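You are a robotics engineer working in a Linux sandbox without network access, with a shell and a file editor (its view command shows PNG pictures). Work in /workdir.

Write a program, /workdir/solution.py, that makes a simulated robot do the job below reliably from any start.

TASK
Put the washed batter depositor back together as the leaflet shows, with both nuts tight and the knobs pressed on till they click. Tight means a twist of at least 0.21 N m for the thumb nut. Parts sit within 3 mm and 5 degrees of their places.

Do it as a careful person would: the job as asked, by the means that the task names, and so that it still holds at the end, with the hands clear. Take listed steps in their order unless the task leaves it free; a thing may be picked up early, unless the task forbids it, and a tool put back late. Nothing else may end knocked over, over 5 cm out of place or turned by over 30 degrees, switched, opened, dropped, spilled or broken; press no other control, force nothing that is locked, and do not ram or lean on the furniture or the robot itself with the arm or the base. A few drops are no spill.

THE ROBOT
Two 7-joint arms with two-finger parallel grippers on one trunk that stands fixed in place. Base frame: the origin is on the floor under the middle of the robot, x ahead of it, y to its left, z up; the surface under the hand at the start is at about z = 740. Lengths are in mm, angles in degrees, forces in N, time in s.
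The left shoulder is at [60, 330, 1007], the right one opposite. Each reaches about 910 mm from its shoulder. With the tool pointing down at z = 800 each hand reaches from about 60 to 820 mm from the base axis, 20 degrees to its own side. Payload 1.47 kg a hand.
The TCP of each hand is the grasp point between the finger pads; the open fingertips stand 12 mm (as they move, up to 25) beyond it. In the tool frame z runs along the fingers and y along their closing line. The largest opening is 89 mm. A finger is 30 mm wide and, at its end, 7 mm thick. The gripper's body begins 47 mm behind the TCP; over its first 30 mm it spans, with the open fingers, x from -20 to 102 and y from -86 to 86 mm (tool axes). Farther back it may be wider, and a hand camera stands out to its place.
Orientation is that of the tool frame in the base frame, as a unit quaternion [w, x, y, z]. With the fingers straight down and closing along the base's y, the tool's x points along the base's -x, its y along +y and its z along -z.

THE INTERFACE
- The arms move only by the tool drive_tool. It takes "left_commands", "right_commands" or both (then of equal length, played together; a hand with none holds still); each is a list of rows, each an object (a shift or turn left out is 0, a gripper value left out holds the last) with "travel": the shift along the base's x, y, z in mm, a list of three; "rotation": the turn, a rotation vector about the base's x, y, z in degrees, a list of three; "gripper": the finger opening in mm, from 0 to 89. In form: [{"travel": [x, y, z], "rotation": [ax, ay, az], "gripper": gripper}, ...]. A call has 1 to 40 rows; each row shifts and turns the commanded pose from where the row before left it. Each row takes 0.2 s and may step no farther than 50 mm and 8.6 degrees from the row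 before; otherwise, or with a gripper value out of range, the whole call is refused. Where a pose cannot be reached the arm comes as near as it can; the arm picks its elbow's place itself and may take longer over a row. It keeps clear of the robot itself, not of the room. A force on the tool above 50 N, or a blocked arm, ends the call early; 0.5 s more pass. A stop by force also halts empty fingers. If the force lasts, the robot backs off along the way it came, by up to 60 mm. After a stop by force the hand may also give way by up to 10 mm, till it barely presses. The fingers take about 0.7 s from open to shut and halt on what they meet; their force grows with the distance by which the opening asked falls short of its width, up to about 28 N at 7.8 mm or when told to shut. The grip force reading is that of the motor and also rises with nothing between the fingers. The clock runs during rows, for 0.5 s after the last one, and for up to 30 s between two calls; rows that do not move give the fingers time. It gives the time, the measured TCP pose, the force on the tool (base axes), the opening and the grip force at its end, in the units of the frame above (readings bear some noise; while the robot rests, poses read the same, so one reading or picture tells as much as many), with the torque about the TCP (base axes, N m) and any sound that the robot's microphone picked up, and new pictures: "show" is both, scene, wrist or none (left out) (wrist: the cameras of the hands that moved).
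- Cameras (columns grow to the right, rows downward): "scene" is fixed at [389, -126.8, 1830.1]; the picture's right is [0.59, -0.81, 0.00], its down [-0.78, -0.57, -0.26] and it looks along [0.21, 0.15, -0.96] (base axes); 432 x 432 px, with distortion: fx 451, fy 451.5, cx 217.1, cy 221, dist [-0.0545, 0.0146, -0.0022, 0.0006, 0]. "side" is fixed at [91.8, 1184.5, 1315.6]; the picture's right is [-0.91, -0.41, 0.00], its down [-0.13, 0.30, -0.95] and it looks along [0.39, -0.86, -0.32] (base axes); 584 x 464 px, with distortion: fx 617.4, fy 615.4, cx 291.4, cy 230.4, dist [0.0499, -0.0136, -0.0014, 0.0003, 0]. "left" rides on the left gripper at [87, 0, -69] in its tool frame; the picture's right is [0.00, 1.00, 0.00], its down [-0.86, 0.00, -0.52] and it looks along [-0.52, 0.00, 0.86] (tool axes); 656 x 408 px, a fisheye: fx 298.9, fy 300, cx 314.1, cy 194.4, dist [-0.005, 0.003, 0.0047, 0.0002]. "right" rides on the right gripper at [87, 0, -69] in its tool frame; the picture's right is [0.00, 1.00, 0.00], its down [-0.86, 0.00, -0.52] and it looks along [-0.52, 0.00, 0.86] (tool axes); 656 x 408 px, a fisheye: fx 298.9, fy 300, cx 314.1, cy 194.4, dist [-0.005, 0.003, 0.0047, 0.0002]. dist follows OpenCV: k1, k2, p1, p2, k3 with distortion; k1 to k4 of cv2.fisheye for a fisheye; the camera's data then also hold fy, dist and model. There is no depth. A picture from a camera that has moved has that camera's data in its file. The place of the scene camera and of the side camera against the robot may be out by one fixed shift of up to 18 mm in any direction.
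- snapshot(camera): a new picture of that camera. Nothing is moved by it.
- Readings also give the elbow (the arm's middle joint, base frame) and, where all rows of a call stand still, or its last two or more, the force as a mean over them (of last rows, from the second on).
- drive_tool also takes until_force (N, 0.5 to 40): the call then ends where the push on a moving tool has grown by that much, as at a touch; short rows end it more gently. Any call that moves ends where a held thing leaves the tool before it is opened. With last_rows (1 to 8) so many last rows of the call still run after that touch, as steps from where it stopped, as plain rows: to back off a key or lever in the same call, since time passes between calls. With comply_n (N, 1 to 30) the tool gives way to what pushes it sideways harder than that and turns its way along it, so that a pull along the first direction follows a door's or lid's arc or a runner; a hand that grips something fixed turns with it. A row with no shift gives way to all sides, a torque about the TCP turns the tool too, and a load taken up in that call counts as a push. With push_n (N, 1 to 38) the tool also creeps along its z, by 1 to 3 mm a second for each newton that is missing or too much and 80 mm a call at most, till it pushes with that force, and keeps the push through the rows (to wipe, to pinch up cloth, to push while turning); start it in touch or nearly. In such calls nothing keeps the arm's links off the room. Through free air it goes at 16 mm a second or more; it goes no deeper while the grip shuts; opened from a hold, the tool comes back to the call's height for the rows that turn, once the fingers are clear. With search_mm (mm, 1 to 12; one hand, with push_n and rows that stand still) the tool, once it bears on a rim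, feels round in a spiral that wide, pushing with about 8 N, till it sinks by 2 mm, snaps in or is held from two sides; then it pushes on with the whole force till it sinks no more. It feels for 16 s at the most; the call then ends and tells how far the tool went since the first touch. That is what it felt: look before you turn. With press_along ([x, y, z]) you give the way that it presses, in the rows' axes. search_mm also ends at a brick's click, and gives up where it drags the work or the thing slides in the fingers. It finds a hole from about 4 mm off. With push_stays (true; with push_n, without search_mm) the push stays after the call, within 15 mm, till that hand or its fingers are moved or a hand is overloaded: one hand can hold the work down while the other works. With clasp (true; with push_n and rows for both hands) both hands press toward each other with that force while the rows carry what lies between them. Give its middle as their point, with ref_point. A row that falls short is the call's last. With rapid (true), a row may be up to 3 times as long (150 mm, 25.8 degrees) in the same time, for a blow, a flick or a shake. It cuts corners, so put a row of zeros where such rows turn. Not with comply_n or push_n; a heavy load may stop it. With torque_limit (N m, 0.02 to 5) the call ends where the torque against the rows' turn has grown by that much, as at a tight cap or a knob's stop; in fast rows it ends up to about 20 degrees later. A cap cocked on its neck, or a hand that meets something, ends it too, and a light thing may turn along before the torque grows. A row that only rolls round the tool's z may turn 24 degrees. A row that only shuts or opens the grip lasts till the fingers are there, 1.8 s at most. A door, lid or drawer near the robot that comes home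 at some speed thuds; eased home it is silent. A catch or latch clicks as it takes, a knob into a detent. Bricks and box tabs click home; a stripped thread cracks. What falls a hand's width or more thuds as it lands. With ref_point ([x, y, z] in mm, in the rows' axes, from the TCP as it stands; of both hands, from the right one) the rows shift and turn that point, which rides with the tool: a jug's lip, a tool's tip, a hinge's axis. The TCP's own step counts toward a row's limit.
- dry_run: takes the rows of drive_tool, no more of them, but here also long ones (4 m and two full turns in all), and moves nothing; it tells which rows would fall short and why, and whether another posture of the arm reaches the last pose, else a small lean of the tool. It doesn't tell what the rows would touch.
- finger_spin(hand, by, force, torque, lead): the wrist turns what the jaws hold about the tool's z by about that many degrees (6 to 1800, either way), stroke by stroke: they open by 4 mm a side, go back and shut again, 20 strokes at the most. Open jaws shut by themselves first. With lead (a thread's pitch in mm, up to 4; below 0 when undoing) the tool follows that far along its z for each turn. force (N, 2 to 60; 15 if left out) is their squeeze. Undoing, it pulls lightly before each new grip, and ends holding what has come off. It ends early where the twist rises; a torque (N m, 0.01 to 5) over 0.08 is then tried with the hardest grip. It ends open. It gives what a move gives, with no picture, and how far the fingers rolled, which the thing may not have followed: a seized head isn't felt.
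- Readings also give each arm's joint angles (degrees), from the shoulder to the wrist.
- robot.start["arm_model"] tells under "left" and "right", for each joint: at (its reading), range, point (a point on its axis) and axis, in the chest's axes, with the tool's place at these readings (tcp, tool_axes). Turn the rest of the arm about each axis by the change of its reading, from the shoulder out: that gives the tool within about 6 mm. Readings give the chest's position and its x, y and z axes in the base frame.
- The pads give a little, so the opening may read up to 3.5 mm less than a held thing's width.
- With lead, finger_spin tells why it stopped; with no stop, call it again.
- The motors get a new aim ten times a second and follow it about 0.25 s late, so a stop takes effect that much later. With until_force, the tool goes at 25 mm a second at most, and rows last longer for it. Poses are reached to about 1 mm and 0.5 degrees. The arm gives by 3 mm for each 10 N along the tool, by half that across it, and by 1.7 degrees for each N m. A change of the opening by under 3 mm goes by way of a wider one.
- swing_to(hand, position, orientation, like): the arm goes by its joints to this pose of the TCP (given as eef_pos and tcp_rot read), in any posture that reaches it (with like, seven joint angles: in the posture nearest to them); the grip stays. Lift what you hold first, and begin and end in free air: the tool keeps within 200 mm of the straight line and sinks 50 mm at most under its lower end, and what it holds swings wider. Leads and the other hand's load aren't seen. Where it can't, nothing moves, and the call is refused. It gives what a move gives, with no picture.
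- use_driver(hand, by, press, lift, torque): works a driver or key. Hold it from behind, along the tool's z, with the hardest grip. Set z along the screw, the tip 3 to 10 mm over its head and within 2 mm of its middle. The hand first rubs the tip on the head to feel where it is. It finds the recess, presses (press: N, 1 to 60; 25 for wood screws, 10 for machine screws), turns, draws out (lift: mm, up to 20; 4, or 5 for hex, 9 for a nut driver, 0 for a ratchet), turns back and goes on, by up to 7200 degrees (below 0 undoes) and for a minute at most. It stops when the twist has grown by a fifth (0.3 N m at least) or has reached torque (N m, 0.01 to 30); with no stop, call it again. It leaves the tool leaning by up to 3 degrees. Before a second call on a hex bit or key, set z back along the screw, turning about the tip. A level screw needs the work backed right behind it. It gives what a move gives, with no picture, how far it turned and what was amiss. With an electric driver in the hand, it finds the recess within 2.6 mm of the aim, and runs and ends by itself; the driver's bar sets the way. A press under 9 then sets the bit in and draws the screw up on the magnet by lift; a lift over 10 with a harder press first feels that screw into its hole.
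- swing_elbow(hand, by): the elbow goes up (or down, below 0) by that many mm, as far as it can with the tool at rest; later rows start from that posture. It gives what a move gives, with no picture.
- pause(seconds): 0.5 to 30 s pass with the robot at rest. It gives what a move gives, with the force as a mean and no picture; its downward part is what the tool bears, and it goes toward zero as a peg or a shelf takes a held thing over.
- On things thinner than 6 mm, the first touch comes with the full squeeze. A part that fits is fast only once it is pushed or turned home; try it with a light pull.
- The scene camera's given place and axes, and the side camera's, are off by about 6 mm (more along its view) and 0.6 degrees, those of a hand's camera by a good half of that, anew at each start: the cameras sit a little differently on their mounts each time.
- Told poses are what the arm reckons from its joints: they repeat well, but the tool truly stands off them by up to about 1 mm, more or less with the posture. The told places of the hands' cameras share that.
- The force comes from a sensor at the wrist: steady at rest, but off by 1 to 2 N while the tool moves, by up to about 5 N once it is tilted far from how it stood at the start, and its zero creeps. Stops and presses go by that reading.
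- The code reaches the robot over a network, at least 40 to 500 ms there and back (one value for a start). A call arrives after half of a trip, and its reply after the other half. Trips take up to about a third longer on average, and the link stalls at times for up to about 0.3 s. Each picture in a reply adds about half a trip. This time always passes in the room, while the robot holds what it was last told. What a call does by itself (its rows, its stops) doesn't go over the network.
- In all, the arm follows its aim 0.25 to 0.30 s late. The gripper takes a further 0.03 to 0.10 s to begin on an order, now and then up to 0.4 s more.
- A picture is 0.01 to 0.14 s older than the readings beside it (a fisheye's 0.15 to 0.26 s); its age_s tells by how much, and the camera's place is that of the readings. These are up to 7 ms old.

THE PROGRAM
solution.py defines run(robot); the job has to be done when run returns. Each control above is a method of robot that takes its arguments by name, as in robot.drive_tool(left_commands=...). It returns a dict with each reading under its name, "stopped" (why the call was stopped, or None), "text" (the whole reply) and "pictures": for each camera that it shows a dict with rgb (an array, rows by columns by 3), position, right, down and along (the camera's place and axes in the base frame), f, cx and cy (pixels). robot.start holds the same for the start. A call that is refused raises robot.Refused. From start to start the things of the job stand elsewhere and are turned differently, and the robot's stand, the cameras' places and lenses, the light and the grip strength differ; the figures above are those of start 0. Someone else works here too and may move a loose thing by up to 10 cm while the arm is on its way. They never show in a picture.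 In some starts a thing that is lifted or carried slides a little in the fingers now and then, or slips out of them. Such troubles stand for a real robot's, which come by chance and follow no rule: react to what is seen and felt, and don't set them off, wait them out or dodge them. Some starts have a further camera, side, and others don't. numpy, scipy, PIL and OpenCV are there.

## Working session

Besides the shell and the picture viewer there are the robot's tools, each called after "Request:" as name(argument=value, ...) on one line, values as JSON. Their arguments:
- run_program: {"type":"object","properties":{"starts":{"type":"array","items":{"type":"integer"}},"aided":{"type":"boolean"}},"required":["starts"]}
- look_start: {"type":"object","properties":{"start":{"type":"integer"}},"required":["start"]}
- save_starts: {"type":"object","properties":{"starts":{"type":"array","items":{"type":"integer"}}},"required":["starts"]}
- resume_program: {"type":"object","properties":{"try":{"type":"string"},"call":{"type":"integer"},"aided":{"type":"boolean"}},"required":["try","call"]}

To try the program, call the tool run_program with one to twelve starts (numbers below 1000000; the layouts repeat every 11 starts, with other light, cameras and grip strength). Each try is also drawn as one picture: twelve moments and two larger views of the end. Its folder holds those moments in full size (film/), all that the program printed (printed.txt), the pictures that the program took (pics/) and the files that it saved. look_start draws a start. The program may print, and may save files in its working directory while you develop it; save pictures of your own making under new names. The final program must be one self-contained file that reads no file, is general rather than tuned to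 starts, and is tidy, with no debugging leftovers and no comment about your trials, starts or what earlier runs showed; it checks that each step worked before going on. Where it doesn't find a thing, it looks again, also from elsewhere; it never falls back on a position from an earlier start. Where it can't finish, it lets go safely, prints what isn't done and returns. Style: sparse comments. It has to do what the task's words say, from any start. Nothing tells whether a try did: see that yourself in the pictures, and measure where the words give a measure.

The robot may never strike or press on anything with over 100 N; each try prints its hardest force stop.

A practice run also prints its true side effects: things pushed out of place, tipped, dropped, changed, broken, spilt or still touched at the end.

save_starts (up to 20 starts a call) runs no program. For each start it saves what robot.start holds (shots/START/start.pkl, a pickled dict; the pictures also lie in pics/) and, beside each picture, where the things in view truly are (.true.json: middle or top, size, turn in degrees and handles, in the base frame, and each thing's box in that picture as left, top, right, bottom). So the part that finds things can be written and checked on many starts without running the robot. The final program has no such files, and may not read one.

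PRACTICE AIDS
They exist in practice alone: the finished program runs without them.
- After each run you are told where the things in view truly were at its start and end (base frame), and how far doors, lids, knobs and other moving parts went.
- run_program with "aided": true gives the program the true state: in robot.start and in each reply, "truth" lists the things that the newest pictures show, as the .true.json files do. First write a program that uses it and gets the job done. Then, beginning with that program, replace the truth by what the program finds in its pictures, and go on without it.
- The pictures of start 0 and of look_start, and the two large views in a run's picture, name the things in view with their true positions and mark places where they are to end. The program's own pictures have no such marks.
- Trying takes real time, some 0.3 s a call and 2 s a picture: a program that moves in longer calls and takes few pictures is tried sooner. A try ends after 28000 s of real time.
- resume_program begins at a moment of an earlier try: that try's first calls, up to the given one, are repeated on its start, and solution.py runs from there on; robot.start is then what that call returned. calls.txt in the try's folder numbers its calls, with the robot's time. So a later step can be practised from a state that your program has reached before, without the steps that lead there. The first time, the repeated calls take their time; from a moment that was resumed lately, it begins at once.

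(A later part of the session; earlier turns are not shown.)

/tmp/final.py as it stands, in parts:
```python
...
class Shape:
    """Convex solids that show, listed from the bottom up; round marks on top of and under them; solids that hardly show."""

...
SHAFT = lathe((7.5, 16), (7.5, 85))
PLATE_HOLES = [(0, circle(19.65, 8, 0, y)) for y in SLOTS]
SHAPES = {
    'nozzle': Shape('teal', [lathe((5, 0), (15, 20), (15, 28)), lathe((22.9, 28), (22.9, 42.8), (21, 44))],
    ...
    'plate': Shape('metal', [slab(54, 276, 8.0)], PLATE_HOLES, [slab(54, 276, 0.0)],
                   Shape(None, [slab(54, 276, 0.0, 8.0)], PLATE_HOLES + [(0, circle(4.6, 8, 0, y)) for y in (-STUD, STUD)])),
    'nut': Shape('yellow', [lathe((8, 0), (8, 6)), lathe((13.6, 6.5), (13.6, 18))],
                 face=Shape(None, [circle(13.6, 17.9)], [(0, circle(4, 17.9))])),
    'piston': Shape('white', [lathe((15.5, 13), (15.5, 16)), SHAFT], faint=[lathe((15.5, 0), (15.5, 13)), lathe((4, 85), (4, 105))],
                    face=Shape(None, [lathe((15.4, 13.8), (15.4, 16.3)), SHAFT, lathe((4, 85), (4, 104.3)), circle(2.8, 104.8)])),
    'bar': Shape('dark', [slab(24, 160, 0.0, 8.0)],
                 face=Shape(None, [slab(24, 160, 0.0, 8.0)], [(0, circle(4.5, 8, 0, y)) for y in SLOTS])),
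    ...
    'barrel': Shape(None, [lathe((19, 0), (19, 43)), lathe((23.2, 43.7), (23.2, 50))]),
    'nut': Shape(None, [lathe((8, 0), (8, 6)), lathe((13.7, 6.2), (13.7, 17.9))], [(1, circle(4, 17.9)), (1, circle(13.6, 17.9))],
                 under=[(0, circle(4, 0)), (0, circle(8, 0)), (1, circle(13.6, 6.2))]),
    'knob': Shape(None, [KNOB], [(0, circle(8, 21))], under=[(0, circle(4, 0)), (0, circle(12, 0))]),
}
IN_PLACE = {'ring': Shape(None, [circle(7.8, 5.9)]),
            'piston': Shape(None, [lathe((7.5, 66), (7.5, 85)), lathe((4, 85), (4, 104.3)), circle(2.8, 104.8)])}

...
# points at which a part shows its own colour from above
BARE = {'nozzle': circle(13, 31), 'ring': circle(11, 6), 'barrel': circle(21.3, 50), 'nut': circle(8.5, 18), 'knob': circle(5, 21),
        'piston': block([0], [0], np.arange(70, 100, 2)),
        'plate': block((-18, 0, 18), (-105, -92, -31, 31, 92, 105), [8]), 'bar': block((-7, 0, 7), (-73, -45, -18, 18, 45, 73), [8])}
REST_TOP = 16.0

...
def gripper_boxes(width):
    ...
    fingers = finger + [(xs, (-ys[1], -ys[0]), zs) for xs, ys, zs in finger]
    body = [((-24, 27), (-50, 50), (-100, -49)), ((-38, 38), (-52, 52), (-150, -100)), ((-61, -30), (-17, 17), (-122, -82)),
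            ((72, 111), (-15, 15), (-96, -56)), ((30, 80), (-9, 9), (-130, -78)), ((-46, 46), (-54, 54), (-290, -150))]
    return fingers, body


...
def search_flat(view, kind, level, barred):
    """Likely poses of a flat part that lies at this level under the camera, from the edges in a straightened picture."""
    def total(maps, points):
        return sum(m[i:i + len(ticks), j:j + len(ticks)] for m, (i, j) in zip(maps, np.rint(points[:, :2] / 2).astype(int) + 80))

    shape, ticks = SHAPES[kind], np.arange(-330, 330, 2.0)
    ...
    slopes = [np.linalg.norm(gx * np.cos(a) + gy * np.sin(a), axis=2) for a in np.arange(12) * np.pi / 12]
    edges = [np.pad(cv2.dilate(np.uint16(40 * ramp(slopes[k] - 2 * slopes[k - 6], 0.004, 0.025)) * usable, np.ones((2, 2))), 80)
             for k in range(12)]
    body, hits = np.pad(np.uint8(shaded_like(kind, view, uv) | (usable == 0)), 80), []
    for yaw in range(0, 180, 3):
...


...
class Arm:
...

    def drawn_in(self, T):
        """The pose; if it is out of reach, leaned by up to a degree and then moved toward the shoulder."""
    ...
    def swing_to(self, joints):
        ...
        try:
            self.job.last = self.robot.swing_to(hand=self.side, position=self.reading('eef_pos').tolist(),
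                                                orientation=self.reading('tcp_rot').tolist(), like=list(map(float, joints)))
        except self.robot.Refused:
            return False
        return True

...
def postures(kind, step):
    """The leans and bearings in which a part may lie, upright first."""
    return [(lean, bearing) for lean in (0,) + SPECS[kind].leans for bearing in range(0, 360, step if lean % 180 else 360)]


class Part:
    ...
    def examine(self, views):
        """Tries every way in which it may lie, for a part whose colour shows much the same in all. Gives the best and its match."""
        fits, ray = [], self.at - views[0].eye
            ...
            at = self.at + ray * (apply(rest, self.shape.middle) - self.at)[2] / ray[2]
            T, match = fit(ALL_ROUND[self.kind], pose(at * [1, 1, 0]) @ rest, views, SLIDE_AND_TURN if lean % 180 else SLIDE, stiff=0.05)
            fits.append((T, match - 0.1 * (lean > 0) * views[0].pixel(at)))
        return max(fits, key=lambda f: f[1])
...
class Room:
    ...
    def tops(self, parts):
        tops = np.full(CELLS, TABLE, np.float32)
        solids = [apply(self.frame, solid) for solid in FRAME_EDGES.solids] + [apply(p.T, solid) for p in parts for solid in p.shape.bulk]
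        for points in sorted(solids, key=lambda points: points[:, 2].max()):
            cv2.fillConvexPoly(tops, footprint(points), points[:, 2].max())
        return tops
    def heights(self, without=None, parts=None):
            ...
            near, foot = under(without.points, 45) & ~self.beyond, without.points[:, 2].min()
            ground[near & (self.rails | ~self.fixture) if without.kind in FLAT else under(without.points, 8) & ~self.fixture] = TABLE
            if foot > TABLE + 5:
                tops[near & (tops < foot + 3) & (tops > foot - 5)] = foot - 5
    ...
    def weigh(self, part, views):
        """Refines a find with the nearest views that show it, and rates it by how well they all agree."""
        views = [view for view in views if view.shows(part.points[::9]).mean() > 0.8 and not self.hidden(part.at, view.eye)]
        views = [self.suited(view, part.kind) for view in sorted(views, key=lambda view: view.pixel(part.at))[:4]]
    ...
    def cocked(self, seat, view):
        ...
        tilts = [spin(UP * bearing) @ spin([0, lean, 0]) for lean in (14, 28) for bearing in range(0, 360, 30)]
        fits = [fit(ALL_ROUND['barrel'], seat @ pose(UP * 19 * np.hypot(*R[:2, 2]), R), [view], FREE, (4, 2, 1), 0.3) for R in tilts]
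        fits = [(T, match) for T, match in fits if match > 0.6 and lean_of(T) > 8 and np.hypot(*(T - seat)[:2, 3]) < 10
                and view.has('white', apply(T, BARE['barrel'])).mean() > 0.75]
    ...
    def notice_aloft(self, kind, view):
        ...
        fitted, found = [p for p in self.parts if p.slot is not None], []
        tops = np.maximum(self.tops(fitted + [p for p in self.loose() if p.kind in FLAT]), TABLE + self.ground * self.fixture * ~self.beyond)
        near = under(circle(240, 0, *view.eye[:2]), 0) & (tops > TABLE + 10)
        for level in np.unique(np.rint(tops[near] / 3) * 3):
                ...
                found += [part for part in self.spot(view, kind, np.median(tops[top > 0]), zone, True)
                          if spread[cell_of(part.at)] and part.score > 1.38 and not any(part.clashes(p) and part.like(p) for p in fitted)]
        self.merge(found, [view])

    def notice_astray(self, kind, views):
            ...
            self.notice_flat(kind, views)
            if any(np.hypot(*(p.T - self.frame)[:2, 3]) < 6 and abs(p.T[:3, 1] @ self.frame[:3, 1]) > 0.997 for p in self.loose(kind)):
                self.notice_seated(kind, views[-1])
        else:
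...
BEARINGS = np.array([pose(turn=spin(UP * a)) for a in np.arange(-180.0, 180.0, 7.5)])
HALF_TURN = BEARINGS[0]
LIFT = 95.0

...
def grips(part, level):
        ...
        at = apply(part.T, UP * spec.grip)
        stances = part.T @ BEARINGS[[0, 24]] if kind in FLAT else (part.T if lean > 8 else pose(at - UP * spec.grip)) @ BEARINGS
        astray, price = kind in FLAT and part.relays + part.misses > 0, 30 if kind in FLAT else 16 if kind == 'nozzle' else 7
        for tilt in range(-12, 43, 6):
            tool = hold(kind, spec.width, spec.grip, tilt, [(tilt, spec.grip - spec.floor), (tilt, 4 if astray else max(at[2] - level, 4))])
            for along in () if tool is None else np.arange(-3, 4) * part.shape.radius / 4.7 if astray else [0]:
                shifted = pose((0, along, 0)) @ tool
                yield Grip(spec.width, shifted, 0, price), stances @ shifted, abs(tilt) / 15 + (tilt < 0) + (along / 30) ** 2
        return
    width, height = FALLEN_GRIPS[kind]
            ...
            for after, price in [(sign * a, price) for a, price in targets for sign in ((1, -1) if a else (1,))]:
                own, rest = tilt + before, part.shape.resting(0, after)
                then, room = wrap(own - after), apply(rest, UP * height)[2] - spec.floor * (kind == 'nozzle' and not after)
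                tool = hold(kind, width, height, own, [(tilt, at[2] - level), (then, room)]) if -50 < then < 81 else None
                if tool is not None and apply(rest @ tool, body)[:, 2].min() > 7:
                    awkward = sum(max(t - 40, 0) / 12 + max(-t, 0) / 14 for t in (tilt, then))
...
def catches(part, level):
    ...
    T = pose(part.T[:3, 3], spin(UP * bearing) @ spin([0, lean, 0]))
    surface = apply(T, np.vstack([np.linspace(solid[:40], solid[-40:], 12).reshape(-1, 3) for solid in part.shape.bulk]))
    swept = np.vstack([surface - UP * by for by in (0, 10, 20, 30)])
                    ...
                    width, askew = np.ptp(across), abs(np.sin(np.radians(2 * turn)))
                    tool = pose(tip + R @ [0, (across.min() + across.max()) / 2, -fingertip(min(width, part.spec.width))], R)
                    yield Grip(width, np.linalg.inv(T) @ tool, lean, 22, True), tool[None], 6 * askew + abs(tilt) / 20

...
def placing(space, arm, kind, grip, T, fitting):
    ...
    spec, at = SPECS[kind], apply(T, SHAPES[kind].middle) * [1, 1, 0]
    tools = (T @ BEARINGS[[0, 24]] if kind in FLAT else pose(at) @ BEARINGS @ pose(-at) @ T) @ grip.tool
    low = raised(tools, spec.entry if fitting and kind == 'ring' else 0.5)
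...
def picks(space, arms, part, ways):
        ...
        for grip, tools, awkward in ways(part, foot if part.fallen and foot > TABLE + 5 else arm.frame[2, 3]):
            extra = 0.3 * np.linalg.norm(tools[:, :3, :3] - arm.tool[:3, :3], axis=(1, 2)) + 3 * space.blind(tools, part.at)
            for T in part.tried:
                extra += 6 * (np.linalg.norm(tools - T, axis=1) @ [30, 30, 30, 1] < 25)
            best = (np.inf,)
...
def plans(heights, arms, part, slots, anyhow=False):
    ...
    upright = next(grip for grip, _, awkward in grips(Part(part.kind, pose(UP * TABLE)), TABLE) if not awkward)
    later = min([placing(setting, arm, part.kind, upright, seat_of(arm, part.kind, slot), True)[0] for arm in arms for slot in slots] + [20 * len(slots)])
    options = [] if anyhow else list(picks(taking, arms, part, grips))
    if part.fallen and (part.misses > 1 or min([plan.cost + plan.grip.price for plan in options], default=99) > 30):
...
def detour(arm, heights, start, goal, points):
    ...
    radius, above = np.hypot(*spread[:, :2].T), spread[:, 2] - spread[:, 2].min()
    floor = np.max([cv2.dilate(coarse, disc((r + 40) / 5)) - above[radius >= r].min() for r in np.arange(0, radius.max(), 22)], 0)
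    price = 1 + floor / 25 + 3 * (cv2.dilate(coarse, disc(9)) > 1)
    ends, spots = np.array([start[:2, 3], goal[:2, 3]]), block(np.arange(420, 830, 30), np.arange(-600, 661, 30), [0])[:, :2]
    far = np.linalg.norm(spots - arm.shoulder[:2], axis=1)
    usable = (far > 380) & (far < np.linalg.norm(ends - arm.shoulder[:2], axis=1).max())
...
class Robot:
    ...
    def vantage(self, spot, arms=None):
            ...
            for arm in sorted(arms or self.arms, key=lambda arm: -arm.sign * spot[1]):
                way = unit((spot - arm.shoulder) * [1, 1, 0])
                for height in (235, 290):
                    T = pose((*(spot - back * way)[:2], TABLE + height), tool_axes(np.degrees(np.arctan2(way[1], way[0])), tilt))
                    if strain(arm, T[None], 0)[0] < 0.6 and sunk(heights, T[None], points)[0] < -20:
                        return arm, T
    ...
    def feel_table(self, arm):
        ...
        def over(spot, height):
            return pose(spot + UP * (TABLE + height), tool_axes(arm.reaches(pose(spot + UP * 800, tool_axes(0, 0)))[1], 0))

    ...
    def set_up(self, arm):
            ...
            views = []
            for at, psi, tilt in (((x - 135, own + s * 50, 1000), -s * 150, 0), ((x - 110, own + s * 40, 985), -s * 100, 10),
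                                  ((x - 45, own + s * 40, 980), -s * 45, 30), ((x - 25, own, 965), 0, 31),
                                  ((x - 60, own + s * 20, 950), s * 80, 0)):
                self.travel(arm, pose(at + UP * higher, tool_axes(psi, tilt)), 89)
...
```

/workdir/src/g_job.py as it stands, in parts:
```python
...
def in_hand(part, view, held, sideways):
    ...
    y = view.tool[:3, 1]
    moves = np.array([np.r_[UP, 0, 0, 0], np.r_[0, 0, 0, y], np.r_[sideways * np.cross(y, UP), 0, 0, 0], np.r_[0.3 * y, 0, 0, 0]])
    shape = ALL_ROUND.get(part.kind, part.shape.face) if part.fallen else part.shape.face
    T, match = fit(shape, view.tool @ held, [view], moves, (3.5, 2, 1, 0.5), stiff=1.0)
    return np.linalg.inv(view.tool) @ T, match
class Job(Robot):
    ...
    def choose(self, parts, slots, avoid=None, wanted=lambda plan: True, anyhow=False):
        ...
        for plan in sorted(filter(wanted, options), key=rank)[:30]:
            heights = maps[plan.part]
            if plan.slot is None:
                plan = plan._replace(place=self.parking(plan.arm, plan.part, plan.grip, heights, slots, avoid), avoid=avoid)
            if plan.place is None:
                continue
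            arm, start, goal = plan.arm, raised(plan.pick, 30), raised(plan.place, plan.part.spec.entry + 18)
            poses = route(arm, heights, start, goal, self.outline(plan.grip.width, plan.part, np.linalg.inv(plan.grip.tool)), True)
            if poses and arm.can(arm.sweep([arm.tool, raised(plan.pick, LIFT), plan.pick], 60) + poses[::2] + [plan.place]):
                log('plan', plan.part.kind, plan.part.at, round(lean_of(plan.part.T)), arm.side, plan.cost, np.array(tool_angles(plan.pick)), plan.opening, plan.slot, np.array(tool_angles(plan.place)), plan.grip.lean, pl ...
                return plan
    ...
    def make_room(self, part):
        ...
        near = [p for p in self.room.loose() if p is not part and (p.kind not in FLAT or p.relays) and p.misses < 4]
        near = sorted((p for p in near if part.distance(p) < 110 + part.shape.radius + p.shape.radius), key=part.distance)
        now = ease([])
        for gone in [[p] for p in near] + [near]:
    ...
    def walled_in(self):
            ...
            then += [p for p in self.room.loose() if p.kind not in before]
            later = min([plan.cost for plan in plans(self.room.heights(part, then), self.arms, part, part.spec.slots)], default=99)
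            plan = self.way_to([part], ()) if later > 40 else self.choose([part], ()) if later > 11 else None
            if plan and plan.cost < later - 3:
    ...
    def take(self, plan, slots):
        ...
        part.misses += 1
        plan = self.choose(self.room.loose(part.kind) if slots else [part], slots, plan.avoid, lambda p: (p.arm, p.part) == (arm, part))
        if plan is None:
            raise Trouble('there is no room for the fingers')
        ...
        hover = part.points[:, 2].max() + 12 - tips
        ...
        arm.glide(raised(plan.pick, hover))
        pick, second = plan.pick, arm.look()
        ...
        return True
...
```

```bash
cd /workdir && rm -rf src_pre && cp -r src src_pre && head -20 lib.py && python3 - <<'E'
from ed import *
def S(f,a,b):
    f={'a':'src/a_geom.py','b':'src/b_vision.py','c':'src/c_arm.py','d':'src/d_room.py','e':'src/e_plan.py','f':'src/f_job.py','g':'src/g_job.py'}[f]
    assert open(f).read().count(a)==1,(f,a,open(f).read().count(a)); sub(f,a,b)
S('a','"""Convex solids that show, listed from the bottom up; round marks on top of and under them; solids that hardly show."""','"""Convex solids that show, from the bottom up; round marks on and under them; solids that hardly show."""')
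S('a',"""                   Shape(None, [slab(54, 276, 0.0, 8.0)], PLATE_HOLES + [(0, circle(4.6, 8, 0, y)) for y in (-STUD, STUD)])),""",
"""                   Shape(None, [slab(54, 276, 0.0, 8.0)], PLATE_HOLES + STUD_HOLES)),""")
S('a',"PLATE_HOLES = [(0, circle(19.65, 8, 0, y)) for y in SLOTS]\n","""ROD_END = [lathe((4, 85), (4, 104.3)), circle(2.8, 104.8)]
PLATE_HOLES = [(0, circle(19.65, 8, 0, y)) for y in SLOTS]
STUD_HOLES = [(0, circle(4.6, 8, 0, y)) for y in (-STUD, STUD)]
""")
S('a',"""SHAFT], faint=[lathe((15.5, 0), (15.5, 13)), lathe((4, 85), (4, 105))],
                    face=Shape(None, [lathe((15.4, 13.8), (15.4, 16.3)), SHAFT, lathe((4, 85), (4, 104.3)), circle(2.8, 104.8)])),""",
"""SHAFT],
                    faint=[lathe((15.5, 0), (15.5, 13)), lathe((4, 85), (4, 105))],
                    face=Shape(None, [lathe((15.4, 13.8), (15.4, 16.3)), SHAFT] + ROD_END)),""")
S('a',"[lathe((7.5, 66), (7.5, 85)), lathe((4, 85), (4, 104.3)), circle(2.8, 104.8)])}","[lathe((7.5, 66), (7.5, 85))] + ROD_END)}")
S('a',"(13.7, 17.9))], [(1, circle(4, 17.9)), (1, circle(13.6, 17.9))],\n","(13.7, 17.9))],\n                 marks=[(1, circle(4, 17.9)), (1, circle(13.6, 17.9))],\n")
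S('a',"""circle(8.5, 18), 'knob': circle(5, 21),
        'piston': block([0], [0], np.arange(70, 100, 2)),
        'plate': block((-18, 0, 18), (-105, -92, -31, 31, 92, 105), [8]), 'bar':""","""circle(8.5, 18),
        'knob': circle(5, 21), 'piston': block([0], [0], np.arange(70, 100, 2)),
        'plate': block((-18, 0, 18), (-105, -92, -31, 31, 92, 105), [8]),
        'bar':""")
S('a',"""(-150, -100)), ((-61, -30), (-17, 17), (-122, -82)),
            ((72, 111), (-15, 15), (-96, -56)), ((30, 80)""","""(-150, -100)),
            ((-61, -30), (-17, 17), (-122, -82)), ((72, 111), (-15, 15), (-96, -56)),
            ((30, 80)""")
S('b','"""Likely poses of a flat part that lies at this level under the camera, from the edges in a straightened picture."""','"""Likely poses of a flat part that lies at this level, from the edges in a straightened picture."""')
S('b',"""        return sum(m[i:i + len(ticks), j:j + len(ticks)] for m, (i, j) in zip(maps, np.rint(points[:, :2] / 2).astype(int) + 80))
""","""        cells = np.rint(points[:, :2] / 2).astype(int) + 80
        return sum(m[i:i + len(ticks), j:j + len(ticks)] for m, (i, j) in zip(maps, cells))
""")
S('b',"""    edges = [np.pad(cv2.dilate(np.uint16(40 * ramp(slopes[k] - 2 * slopes[k - 6], 0.004, 0.025)) * usable, np.ones((2, 2))), 80)
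             for k in range(12)]
""","""    edges = [np.uint16(40 * ramp(slopes[k] - 2 * slopes[k - 6], 0.004, 0.025)) * usable for k in range(12)]
    edges = [np.pad(cv2.dilate(edge, np.ones((2, 2))), 80) for edge in edges]
""")
S('c',"""        try:
            self.job.last = self.robot.swing_to(hand=self.side, position=self.reading('eef_pos').tolist(),
                                                orientation=self.reading('tcp_rot').tolist(), like=list(map(float, joints)))
        except self.robot.Refused:
""","""        try:
            self.order(self.robot.swing_to, hand=self.side, position=self.reading('eef_pos').tolist(),
                       orientation=self.reading('tcp_rot').tolist(), like=list(map(float, joints)))
        except Trouble:
""")
S('d',"""    return [(lean, bearing) for lean in (0,) + SPECS[kind].leans for bearing in range(0, 360, step if lean % 180 else 360)]""",
"""    return [(lean, bearing) for lean in (0,) + SPECS[kind].leans
            for bearing in range(0, 360, step if lean % 180 else 360)]""")
S('d','"""Tries every way in which it may lie, for a part whose colour shows much the same in all. Gives the best and its match."""','"""The best pose and its match, of all the ways in which a part that looks much alike in them may lie."""')
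S('d',"""            T, match = fit(ALL_ROUND[self.kind], pose(at * [1, 1, 0]) @ rest, views, SLIDE_AND_TURN if lean % 180 else SLIDE, stiff=0.05)
""","""            moves = SLIDE_AND_TURN if lean % 180 else SLIDE
            T, match = fit(ALL_ROUND[self.kind], pose(at * [1, 1, 0]) @ rest, views, moves, stiff=0.05)
""")
S('d',"""FRAME_EDGES.solids] + [apply(p.T, solid) for p in parts for solid in p.shape.bulk]
""","""FRAME_EDGES.solids]
        solids += [apply(p.T, solid) for p in parts for solid in p.shape.bulk]
""")
S('d',"""            ground[near & (self.rails | ~self.fixture) if without.kind in FLAT else under(without.points, 8) & ~self.fixture] = TABLE
""","""            if without.kind in FLAT:
                ground[near & (self.rails | ~self.fixture)] = TABLE
            else:
                ground[under(without.points, 8) & ~self.fixture] = TABLE
""")
S('d',"""        views = [view for view in views if view.shows(part.points[::9]).mean() > 0.8 and not self.hidden(part.at, view.eye)]""",
"""        views = [v for v in views if v.shows(part.points[::9]).mean() > 0.8 and not self.hidden(part.at, v.eye)]""")
S('d',"""        fits = [fit(ALL_ROUND['barrel'], seat @ pose(UP * 19 * np.hypot(*R[:2, 2]), R), [view], FREE, (4, 2, 1), 0.3) for R in tilts]
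""","""        guesses = [seat @ pose(UP * 19 * np.hypot(*R[:2, 2]), R) for R in tilts]
        fits = [fit(ALL_ROUND['barrel'], T, [view], FREE, (4, 2, 1), 0.3) for T in guesses]
""")
S('d',"""        tops = np.maximum(self.tops(fitted + [p for p in self.loose() if p.kind in FLAT]), TABLE + self.ground * self.fixture * ~self.beyond)
""","""        tops = self.tops(fitted + [p for p in self.loose() if p.kind in FLAT])
        tops = np.maximum(tops, TABLE + self.ground * self.fixture * ~self.beyond)
""")
S('d',"""part.score > 1.38 and not any(part.clashes(p) and part.like(p) for p in fitted)]""","""part.score > 1.38
                          and not any(part.clashes(p) and part.like(p) for p in fitted)]""")
S('d',"""< 6 and abs(p.T[:3, 1] @ self.frame[:3, 1]) > 0.997 for p in self.loose(kind)):""","""< 6 and abs(p.T[:3, 1] @ self.frame[:3, 1]) > 0.997
                   for p in self.loose(kind)):""")
S('e',"""        stances = part.T @ BEARINGS[[0, 24]] if kind in FLAT else (part.T if lean > 8 else pose(at - UP * spec.grip)) @ BEARINGS
        astray, price = kind in FLAT and part.relays + part.misses > 0, 30 if kind in FLAT else 16 if kind == 'nozzle' else 7
        for tilt in range(-12, 43, 6):
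            tool = hold(kind, spec.width, spec.grip, tilt, [(tilt, spec.grip - spec.floor), (tilt, 4 if astray else max(at[2] - level, 4))])
""","""        T = part.T if kind in FLAT or lean > 8 else pose(at - UP * spec.grip)
        stances = T @ (BOTH_WAYS if kind in FLAT else BEARINGS)
        astray = kind in FLAT and part.relays + part.misses > 0
        price = 30 if kind in FLAT else 16 if kind == 'nozzle' else 7
        room = min(spec.grip - spec.floor, 4 if astray else max(at[2] - level, 4))
        for tilt in range(-12, 43, 6):
            tool = hold(kind, spec.width, spec.grip, tilt, [(tilt, room)])
""")
S('e',"""                shifted = pose((0, along, 0)) @ tool
                yield Grip(spec.width, shifted, 0, price), stances @ shifted, abs(tilt) / 15 + (tilt < 0) + (along / 30) ** 2
""","""                shifted, awkward = pose((0, along, 0)) @ tool, abs(tilt) / 15 + (tilt < 0) + (along / 30) ** 2
                yield Grip(spec.width, shifted, 0, price), stances @ shifted, awkward
""")
S('e',"HALF_TURN = BEARINGS[0]\n","HALF_TURN, BOTH_WAYS = BEARINGS[0], BEARINGS[[0, 24]]\n")
S('e',"(T @ BEARINGS[[0, 24]] if kind","(T @ BOTH_WAYS if kind")
S('e',"""                own, rest = tilt + before, part.shape.resting(0, after)
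                then, room = wrap(own - after), apply(rest, UP * height)[2] - spec.floor * (kind == 'nozzle' and not after)
                tool = hold(kind, width, height, own, [(tilt, at[2] - level), (then, room)]) if -50 < then < 81 else None
""","""                own, rest, then = tilt + before, part.shape.resting(0, after), wrap(tilt + before - after)
                room = apply(rest, UP * height)[2] - spec.floor * (kind == 'nozzle' and not after)
                limits = [(tilt, at[2] - level), (then, room)]
                tool = hold(kind, width, height, own, limits) if -50 < then < 81 else None
""")
S('e',"np.vstack([np.linspace(solid[:40], solid[-40:], 12).reshape(-1, 3) for solid in part.shape.bulk])","np.vstack([np.linspace(s[:40], s[-40:], 12).reshape(-1, 3) for s in part.shape.bulk])")
S('e',"""                    tool = pose(tip + R @ [0, (across.min() + across.max()) / 2, -fingertip(min(width, part.spec.width))], R)
""","""                    middle = (across.min() + across.max()) / 2
                    tool = pose(tip + R @ [0, middle, -fingertip(min(width, part.spec.width))], R)
""")
S('e',"""axis=(1, 2)) + 3 * space.blind(tools, part.at)
""","""axis=(1, 2))
            extra += 3 * space.blind(tools, part.at)
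""")
S('e',"""True)[0] for arm in arms for slot in slots] + [20 * len(slots)])""","""True)[0]
                 for arm in arms for slot in slots] + [20 * len(slots)])""")
S('e',"""above[radius >= r].min() for r in np.arange(0, radius.max(), 22)], 0)""","""above[radius >= r].min()
                    for r in np.arange(0, radius.max(), 22)], 0)""")
S('e',"""    ends, spots = np.array([start[:2, 3], goal[:2, 3]]), block(np.arange(420, 830, 30), np.arange(-600, 661, 30), [0])[:, :2]
""","""    ends = np.array([start[:2, 3], goal[:2, 3]])
    spots = block(np.arange(420, 830, 30), np.arange(-600, 661, 30), [0])[:, :2]
""")
S('f',"""                way = unit((spot - arm.shoulder) * [1, 1, 0])
                for height in (235, 290):
                    T = pose((*(spot - back * way)[:2], TABLE + height), tool_axes(np.degrees(np.arctan2(way[1], way[0])), tilt))
""","""                at = spot - back * unit((spot - arm.shoulder) * [1, 1, 0])
                for height in (235, 290):
                    T = arm.facing(np.r_[at[:2], TABLE + height], tilt)
""")
S('f',"""            return pose(spot + UP * (TABLE + height), tool_axes(arm.reaches(pose(spot + UP * 800, tool_axes(0, 0)))[1], 0))""","""            return arm.facing(spot + UP * (TABLE + height))""")
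S('g',"over = arm.drawn_in(pose(at, tool_axes(arm.reaches(pose(at, tool_axes(0, 0)))[1], 0)))","over = arm.drawn_in(arm.facing(at))")
S('c','''    def drawn_in(self, T):''','''    def facing(self, at, tilt=0.0):
        """The tool's pose at a point with the camera turned away from the shoulder."""
        x, y, _ = at - self.shoulder
        return pose(at, tool_axes(np.degrees(np.arctan2(y, x)), tilt))

    def drawn_in(self, T):''')
S('f',"""((x - 135, own + s * 50, 1000), -s * 150, 0), ((x - 110, own + s * 40, 985), -s * 100, 10),
""","""((x - 135, own + s * 50, 1000), -s * 150, 0),
                                  ((x - 110, own + s * 40, 985), -s * 100, 10),
""")
S('g',"""    moves = np.array([np.r_[UP, 0, 0, 0], np.r_[0, 0, 0, y], np.r_[sideways * np.cross(y, UP), 0, 0, 0], np.r_[0.3 * y, 0, 0, 0]])
""","""    moves = np.array([np.r_[UP, 0, 0, 0], np.r_[0, 0, 0, y],
                      np.r_[sideways * np.cross(y, UP), 0, 0, 0], np.r_[0.3 * y, 0, 0, 0]])
""")
S('g',"""            heights = maps[plan.part]
            if plan.slot is None:
                plan = plan._replace(place=self.parking(plan.arm, plan.part, plan.grip, heights, slots, avoid), avoid=avoid)
            if plan.place is None:
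                continue
            arm, start, goal = plan.arm, raised(plan.pick, 30), raised(plan.place, plan.part.spec.entry + 18)
            poses = route(arm, heights, start, goal, self.outline(plan.grip.width, plan.part, np.linalg.inv(plan.grip.tool)), True)
            if poses and arm.can(arm.sweep([arm.tool, raised(plan.pick, LIFT), plan.pick], 60) + poses[::2] + [plan.place]):
""","""            arm, part, grip, heights = plan.arm, plan.part, plan.grip, maps[plan.part]
            if plan.slot is None:
                plan = plan._replace(place=self.parking(arm, part, grip, heights, slots, avoid), avoid=avoid)
            if plan.place is None:
                continue
            points = self.outline(grip.width, part, np.linalg.inv(grip.tool))
            fetch = arm.sweep([arm.tool, raised(plan.pick, LIFT), plan.pick], 60)
            carry = route(arm, heights, raised(plan.pick, 30), raised(plan.place, part.spec.entry + 18), points, True)
            if carry and arm.can(fetch + carry[::2] + [plan.place]):
""")
S('g',"""        near = sorted((p for p in near if part.distance(p) < 110 + part.shape.radius + p.shape.radius), key=part.distance)
""","""        near = [p for p in sorted(near, key=part.distance) if part.distance(p) < 110 + part.shape.radius + p.shape.radius]
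""".replace("near = [p for p in sorted(near, key=part.distance) if part.distance(p) < 110 + part.shape.radius + p.shape.radius]","near = [p for p in near if part.distance(p) < 110 + part.shape.radius + p.shape.radius]\n        near.sort(key=part.distance)"))
S('g',"""            later = min([plan.cost for plan in plans(self.room.heights(part, then), self.arms, part, part.spec.slots)], default=99)
""","""            options = plans(self.room.heights(part, then), self.arms, part, part.spec.slots)
            later = min([plan.cost for plan in options], default=99)
""")
S('g',"""        plan = self.choose(self.room.loose(part.kind) if slots else [part], slots, plan.avoid, lambda p: (p.arm, p.part) == (arm, part))
""","""        rivals = self.room.loose(part.kind) if slots else [part]
        plan = self.choose(rivals, slots, plan.avoid, lambda p: (p.arm, p.part) == (arm, part))
""")
S('g',"""        self.travel(arm, raised(plan.pick, LIFT if apart(part.shape, plan.pick, raised(arm.tool, -LIFT)) > 10 else hover), plan.opening)
""","""        changed = apart(part.shape, plan.pick, raised(arm.tool, -LIFT)) > 10
        self.travel(arm, raised(plan.pick, LIFT if changed else hover), plan.opening)
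""")
S('g',"""        arm.grip(0 if plan.grip.askew and part.fallen else plan.grip.width - (3 if part.kind == 'ring' else 12 if part.fallen else 9))
""","""        squeeze = 3 if part.kind == 'ring' else 12 if part.fallen else 9
        arm.grip(0 if plan.grip.askew and part.fallen else plan.grip.width - squeeze)
""")
S('g',"""        self.load = Load(part, plan.grip, seen if match > 0.6 and apart(part.shape, seen, held) > 3 else held, seen, arm.width)
""","""        if match > 0.6 and apart(part.shape, seen, held) > 3:
            held = seen
        self.load = Load(part, plan.grip, held, seen, arm.width)
""")
S('g',"""        for slot in slots:
            if part.kind in FASTENERS and not part.fallen and np.linalg.norm((seat_of(arm, part.kind, slot) - part.T)[:2, 3]) < 4:
""","""        for slot in slots if part.kind in FASTENERS and not part.fallen else ():
            if np.linalg.norm((seat_of(arm, part.kind, slot) - part.T)[:2, 3]) < 4:
""")
S('g',"""        seat, planned = seat_of(arm, part.kind, plan.slot), (arm.tool if plan.place is None else plan.place) @ self.load.held
""","""        seat = seat_of(arm, part.kind, plan.slot)
        planned = (arm.tool if plan.place is None else plan.place) @ self.load.held
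""")
S('g',"""        self.shaken |= np.linalg.norm((where - self.room.frame[:3, 3])[:2]) < 300 and bool(self.room.open_slots('plate'))
""","""        if np.linalg.norm((where - self.room.frame[:3, 3])[:2]) < 300 and self.room.open_slots('plate'):
            self.shaken = True
""")
S('g',"""        arm.shift(-UP * 10, 1.2, until_force=3)
""","""        arm.shift(-UP * 10, 1.2, until_force=3)
""")
E
python3 final.py /tmp/final.py; awk 'length>120 {print FNR":"$0}' /tmp/final.py
```

```text
import glob
exec('\n'.join(open(f).read() for f in sorted(glob.glob('/workdir/'+__import__('os').environ.get('SRC','src')+'/[a-y]_*.py'))))
import pickle,time,sys
def log(*a): print(*a)
def checkpoint(*a): pass
from mont import mont
np.set_printoptions(precision=2,suppress=True,linewidth=170)
def bgr(v,gain=130): return np.uint8(np.clip(v.image[...,::-1]*gain,0,255))
def draw(im,v,shape,T,col=(0,255,255),s=1,n=120):
    P,N=shape.outline(T,v.eye,n)
    for p in v.project(P): cv2.circle(im,tuple(np.int32(np.round((p+.5)*s-.5))),0 if s<2 else 1,col,-1)
def classes(v):
    o=np.zeros(v.image.shape)
    for k,c in dict(red=(0,0,255),yellow=(0,255,255),teal=(0,200,0),white=(255,255,255),dark=(160,0,160),mat=(120,60,0)).items(): o+=v.maps[k][...,None]/255*c
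    return np.uint8(np.clip(o,0,255)*(.4+.6*v.clear[...,None]))
def records(run):
    f=open(f'/workdir/runs/{run}/rec.pkl','rb'); out=[]
    while True:
        try: n,kw,r=pickle.load(f)
        except EOFError: return out
drop_in unused {'goal'}
undefined set()
2115 lines; longest 120 over 130: 0 over 120: 0
```

```bash
cd /workdir && ls && wc -l src/*.py && cat build.sh && cat final.py && cat rp.py
```

```text
B
C
L
P.py
S
Z.py
ba.pkl
ba.py
ba2.py
ba3.py
build.sh
cam.py
dev.py
e1.py
e2.py
ed.py
final.py
ik.py
lib.py
lib0.py
m.py
mont.py
off.py
ortho.py
pics
rp.py
runs
shots
solution.py
src
src_020
src_021
src_022
src_023
src_024
src_026
src_027
src_old
src_pre
start0
sw.py
t1.py
t2.py
t3.py
t4.py
t5.py
t6.py
t7.py
t8.py
t9.py
u1.py
u10.py
u2.py
u3.py
u4.py
u5.py
u6.py
u7.py
u8.py
u9.py
up.py
v
vert.py
w1.py
w10.py
w11.py
w12.py
w13.py
w14.py
w15.py
w16.py
w17.py
w18.py
w19.py
w2.py
w20.py
w21.py
w22.py
w23.py
w24.py
w25.py
w26.py
w27.py
w28.py
w29.py
w3.py
w30.py
w31.py
w32.py
w33.py
w34.py
w35.py
w4.py
w5.py
w6.py
w7.py
w8.py
w9.py
x1.py
x2.py
x3.py
x4.py
x5.py
x6.py
x7.py
x8.py
x9.py
x_hand.py
   278 src/a_geom.py
   281 src/b_vision.py
   270 src/c_arm.py
   375 src/d_room.py
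   259 src/e_plan.py
   219 src/f_job.py
   445 src/g_job.py
    11 src/z_run.py
  2138 total
#!/bin/bash
# build.sh [UNTIL] [run call]
cd /workdir; cat src/[a-y]_*.py dev.py > solution.py
echo "UNTIL = '$1'" >> solution.py
if [ -n "$2" ]; then echo "RESUME = ('$2', $3)" >> solution.py; else echo "RESUME = None" >> solution.py; fi
echo "CAP, DROPS = ${CAP:-2600}, ${DROPS:-None}" >> solution.py
python3 -m pyflakes solution.py 2>/dev/null; python3 -c "import ast;ast.parse(open('solution.py').read())"
import glob,re,ast,sys
s=''.join(open(f).read() for f in sorted(glob.glob('/workdir/src/[a-z]_*.py')))
s=''.join(l for l in s.splitlines(True) if not re.match(r'\s*(log|checkpoint)\(',l))
out=sys.argv[1] if len(sys.argv)>1 else '/workdir/solution.py'
open(out,'w').write(s); tree=ast.parse(s)
names=[n.id for n in ast.walk(tree) if isinstance(n,ast.Name) and isinstance(n.ctx,ast.Load)]+[n.attr for n in ast.walk(tree) if isinstance(n,ast.Attribute) and isinstance(n.ctx,ast.Load)]
for f in ast.walk(tree):
    if isinstance(f,(ast.FunctionDef,ast.ClassDef)) and f.name not in names and f.name not in('run','__init__'): print('unused def',f.name)
    if isinstance(f,ast.FunctionDef):
        used={n.id for n in ast.walk(f) if isinstance(n,ast.Name) and isinstance(n.ctx,ast.Load)}
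        made={n.id for n in ast.walk(f) if isinstance(n,ast.Name) and isinstance(n.ctx,ast.Store)}|{a.arg for a in f.args.args}
        if made-used-{'_','self'}: print(f.name,'unused',made-used-{'_','self'})
for n in tree.body:
    if isinstance(n,ast.Assign):
        for t in ast.walk(n):
            if isinstance(t,ast.Name) and isinstance(t.ctx,ast.Store) and t.id not in names: print('unused const',t.id)
for n in ast.walk(tree):
    if isinstance(n,ast.Attribute) and isinstance(n.ctx,ast.Store) and n.attr not in names: print('unused attr',n.attr)
import builtins
defined={n.id for n in ast.walk(tree) if isinstance(n,ast.Name) and isinstance(n.ctx,ast.Store)}|{n.name for n in ast.walk(tree) if isinstance(n,(ast.FunctionDef,ast.ClassDef,ast.ExceptHandler))}|{a.arg for a in ast.walk(tree) if isinstance(a,ast.arg)}|{a.asname or a.name for n in ast.walk(tree) if isinstance(n,(ast.Import,ast.ImportFrom)) for a in n.names}|set(dir(builtins))
print('undefined',{n.id for n in ast.walk(tree) if isinstance(n,ast.Name)}-defined)
L=s.split('\n'); print(len(L),'lines; longest',max(map(len,L)),'over 130:',sum(len(l)>130 for l in L),'over 120:',sum(len(l)>120 for l in L))
# rp.py RUN: replays every step of a recorded run from its checkpoint; reports crashes and where it diverges
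from off import *
import traceback,lib
run=sys.argv[1]; ns=sorted(int(f.split('_')[-1][:-4]) for f in glob.glob(f'runs/{run}/state_*.pkl')); out=[]
lib.log=lambda *a: None
RR=records(run); import off; off.records=lambda r: RR
for n in ns:
    job=restore(Replay(run,n),run,n); kind=next((k for k in SPECS if job.room.open_slots(k)),None)
    try:
        try: job.advance(kind)
        except Trouble as t: job.recover(kind)
        out.append(f'{n}ok')
    except SystemExit as e: out.append(f'{n}~{str(e)[12:]}')
    except Trouble as t: out.append(f'{n}T')
    except Exception: print(n,traceback.format_exc()[-500:])
print(run,*out)
```

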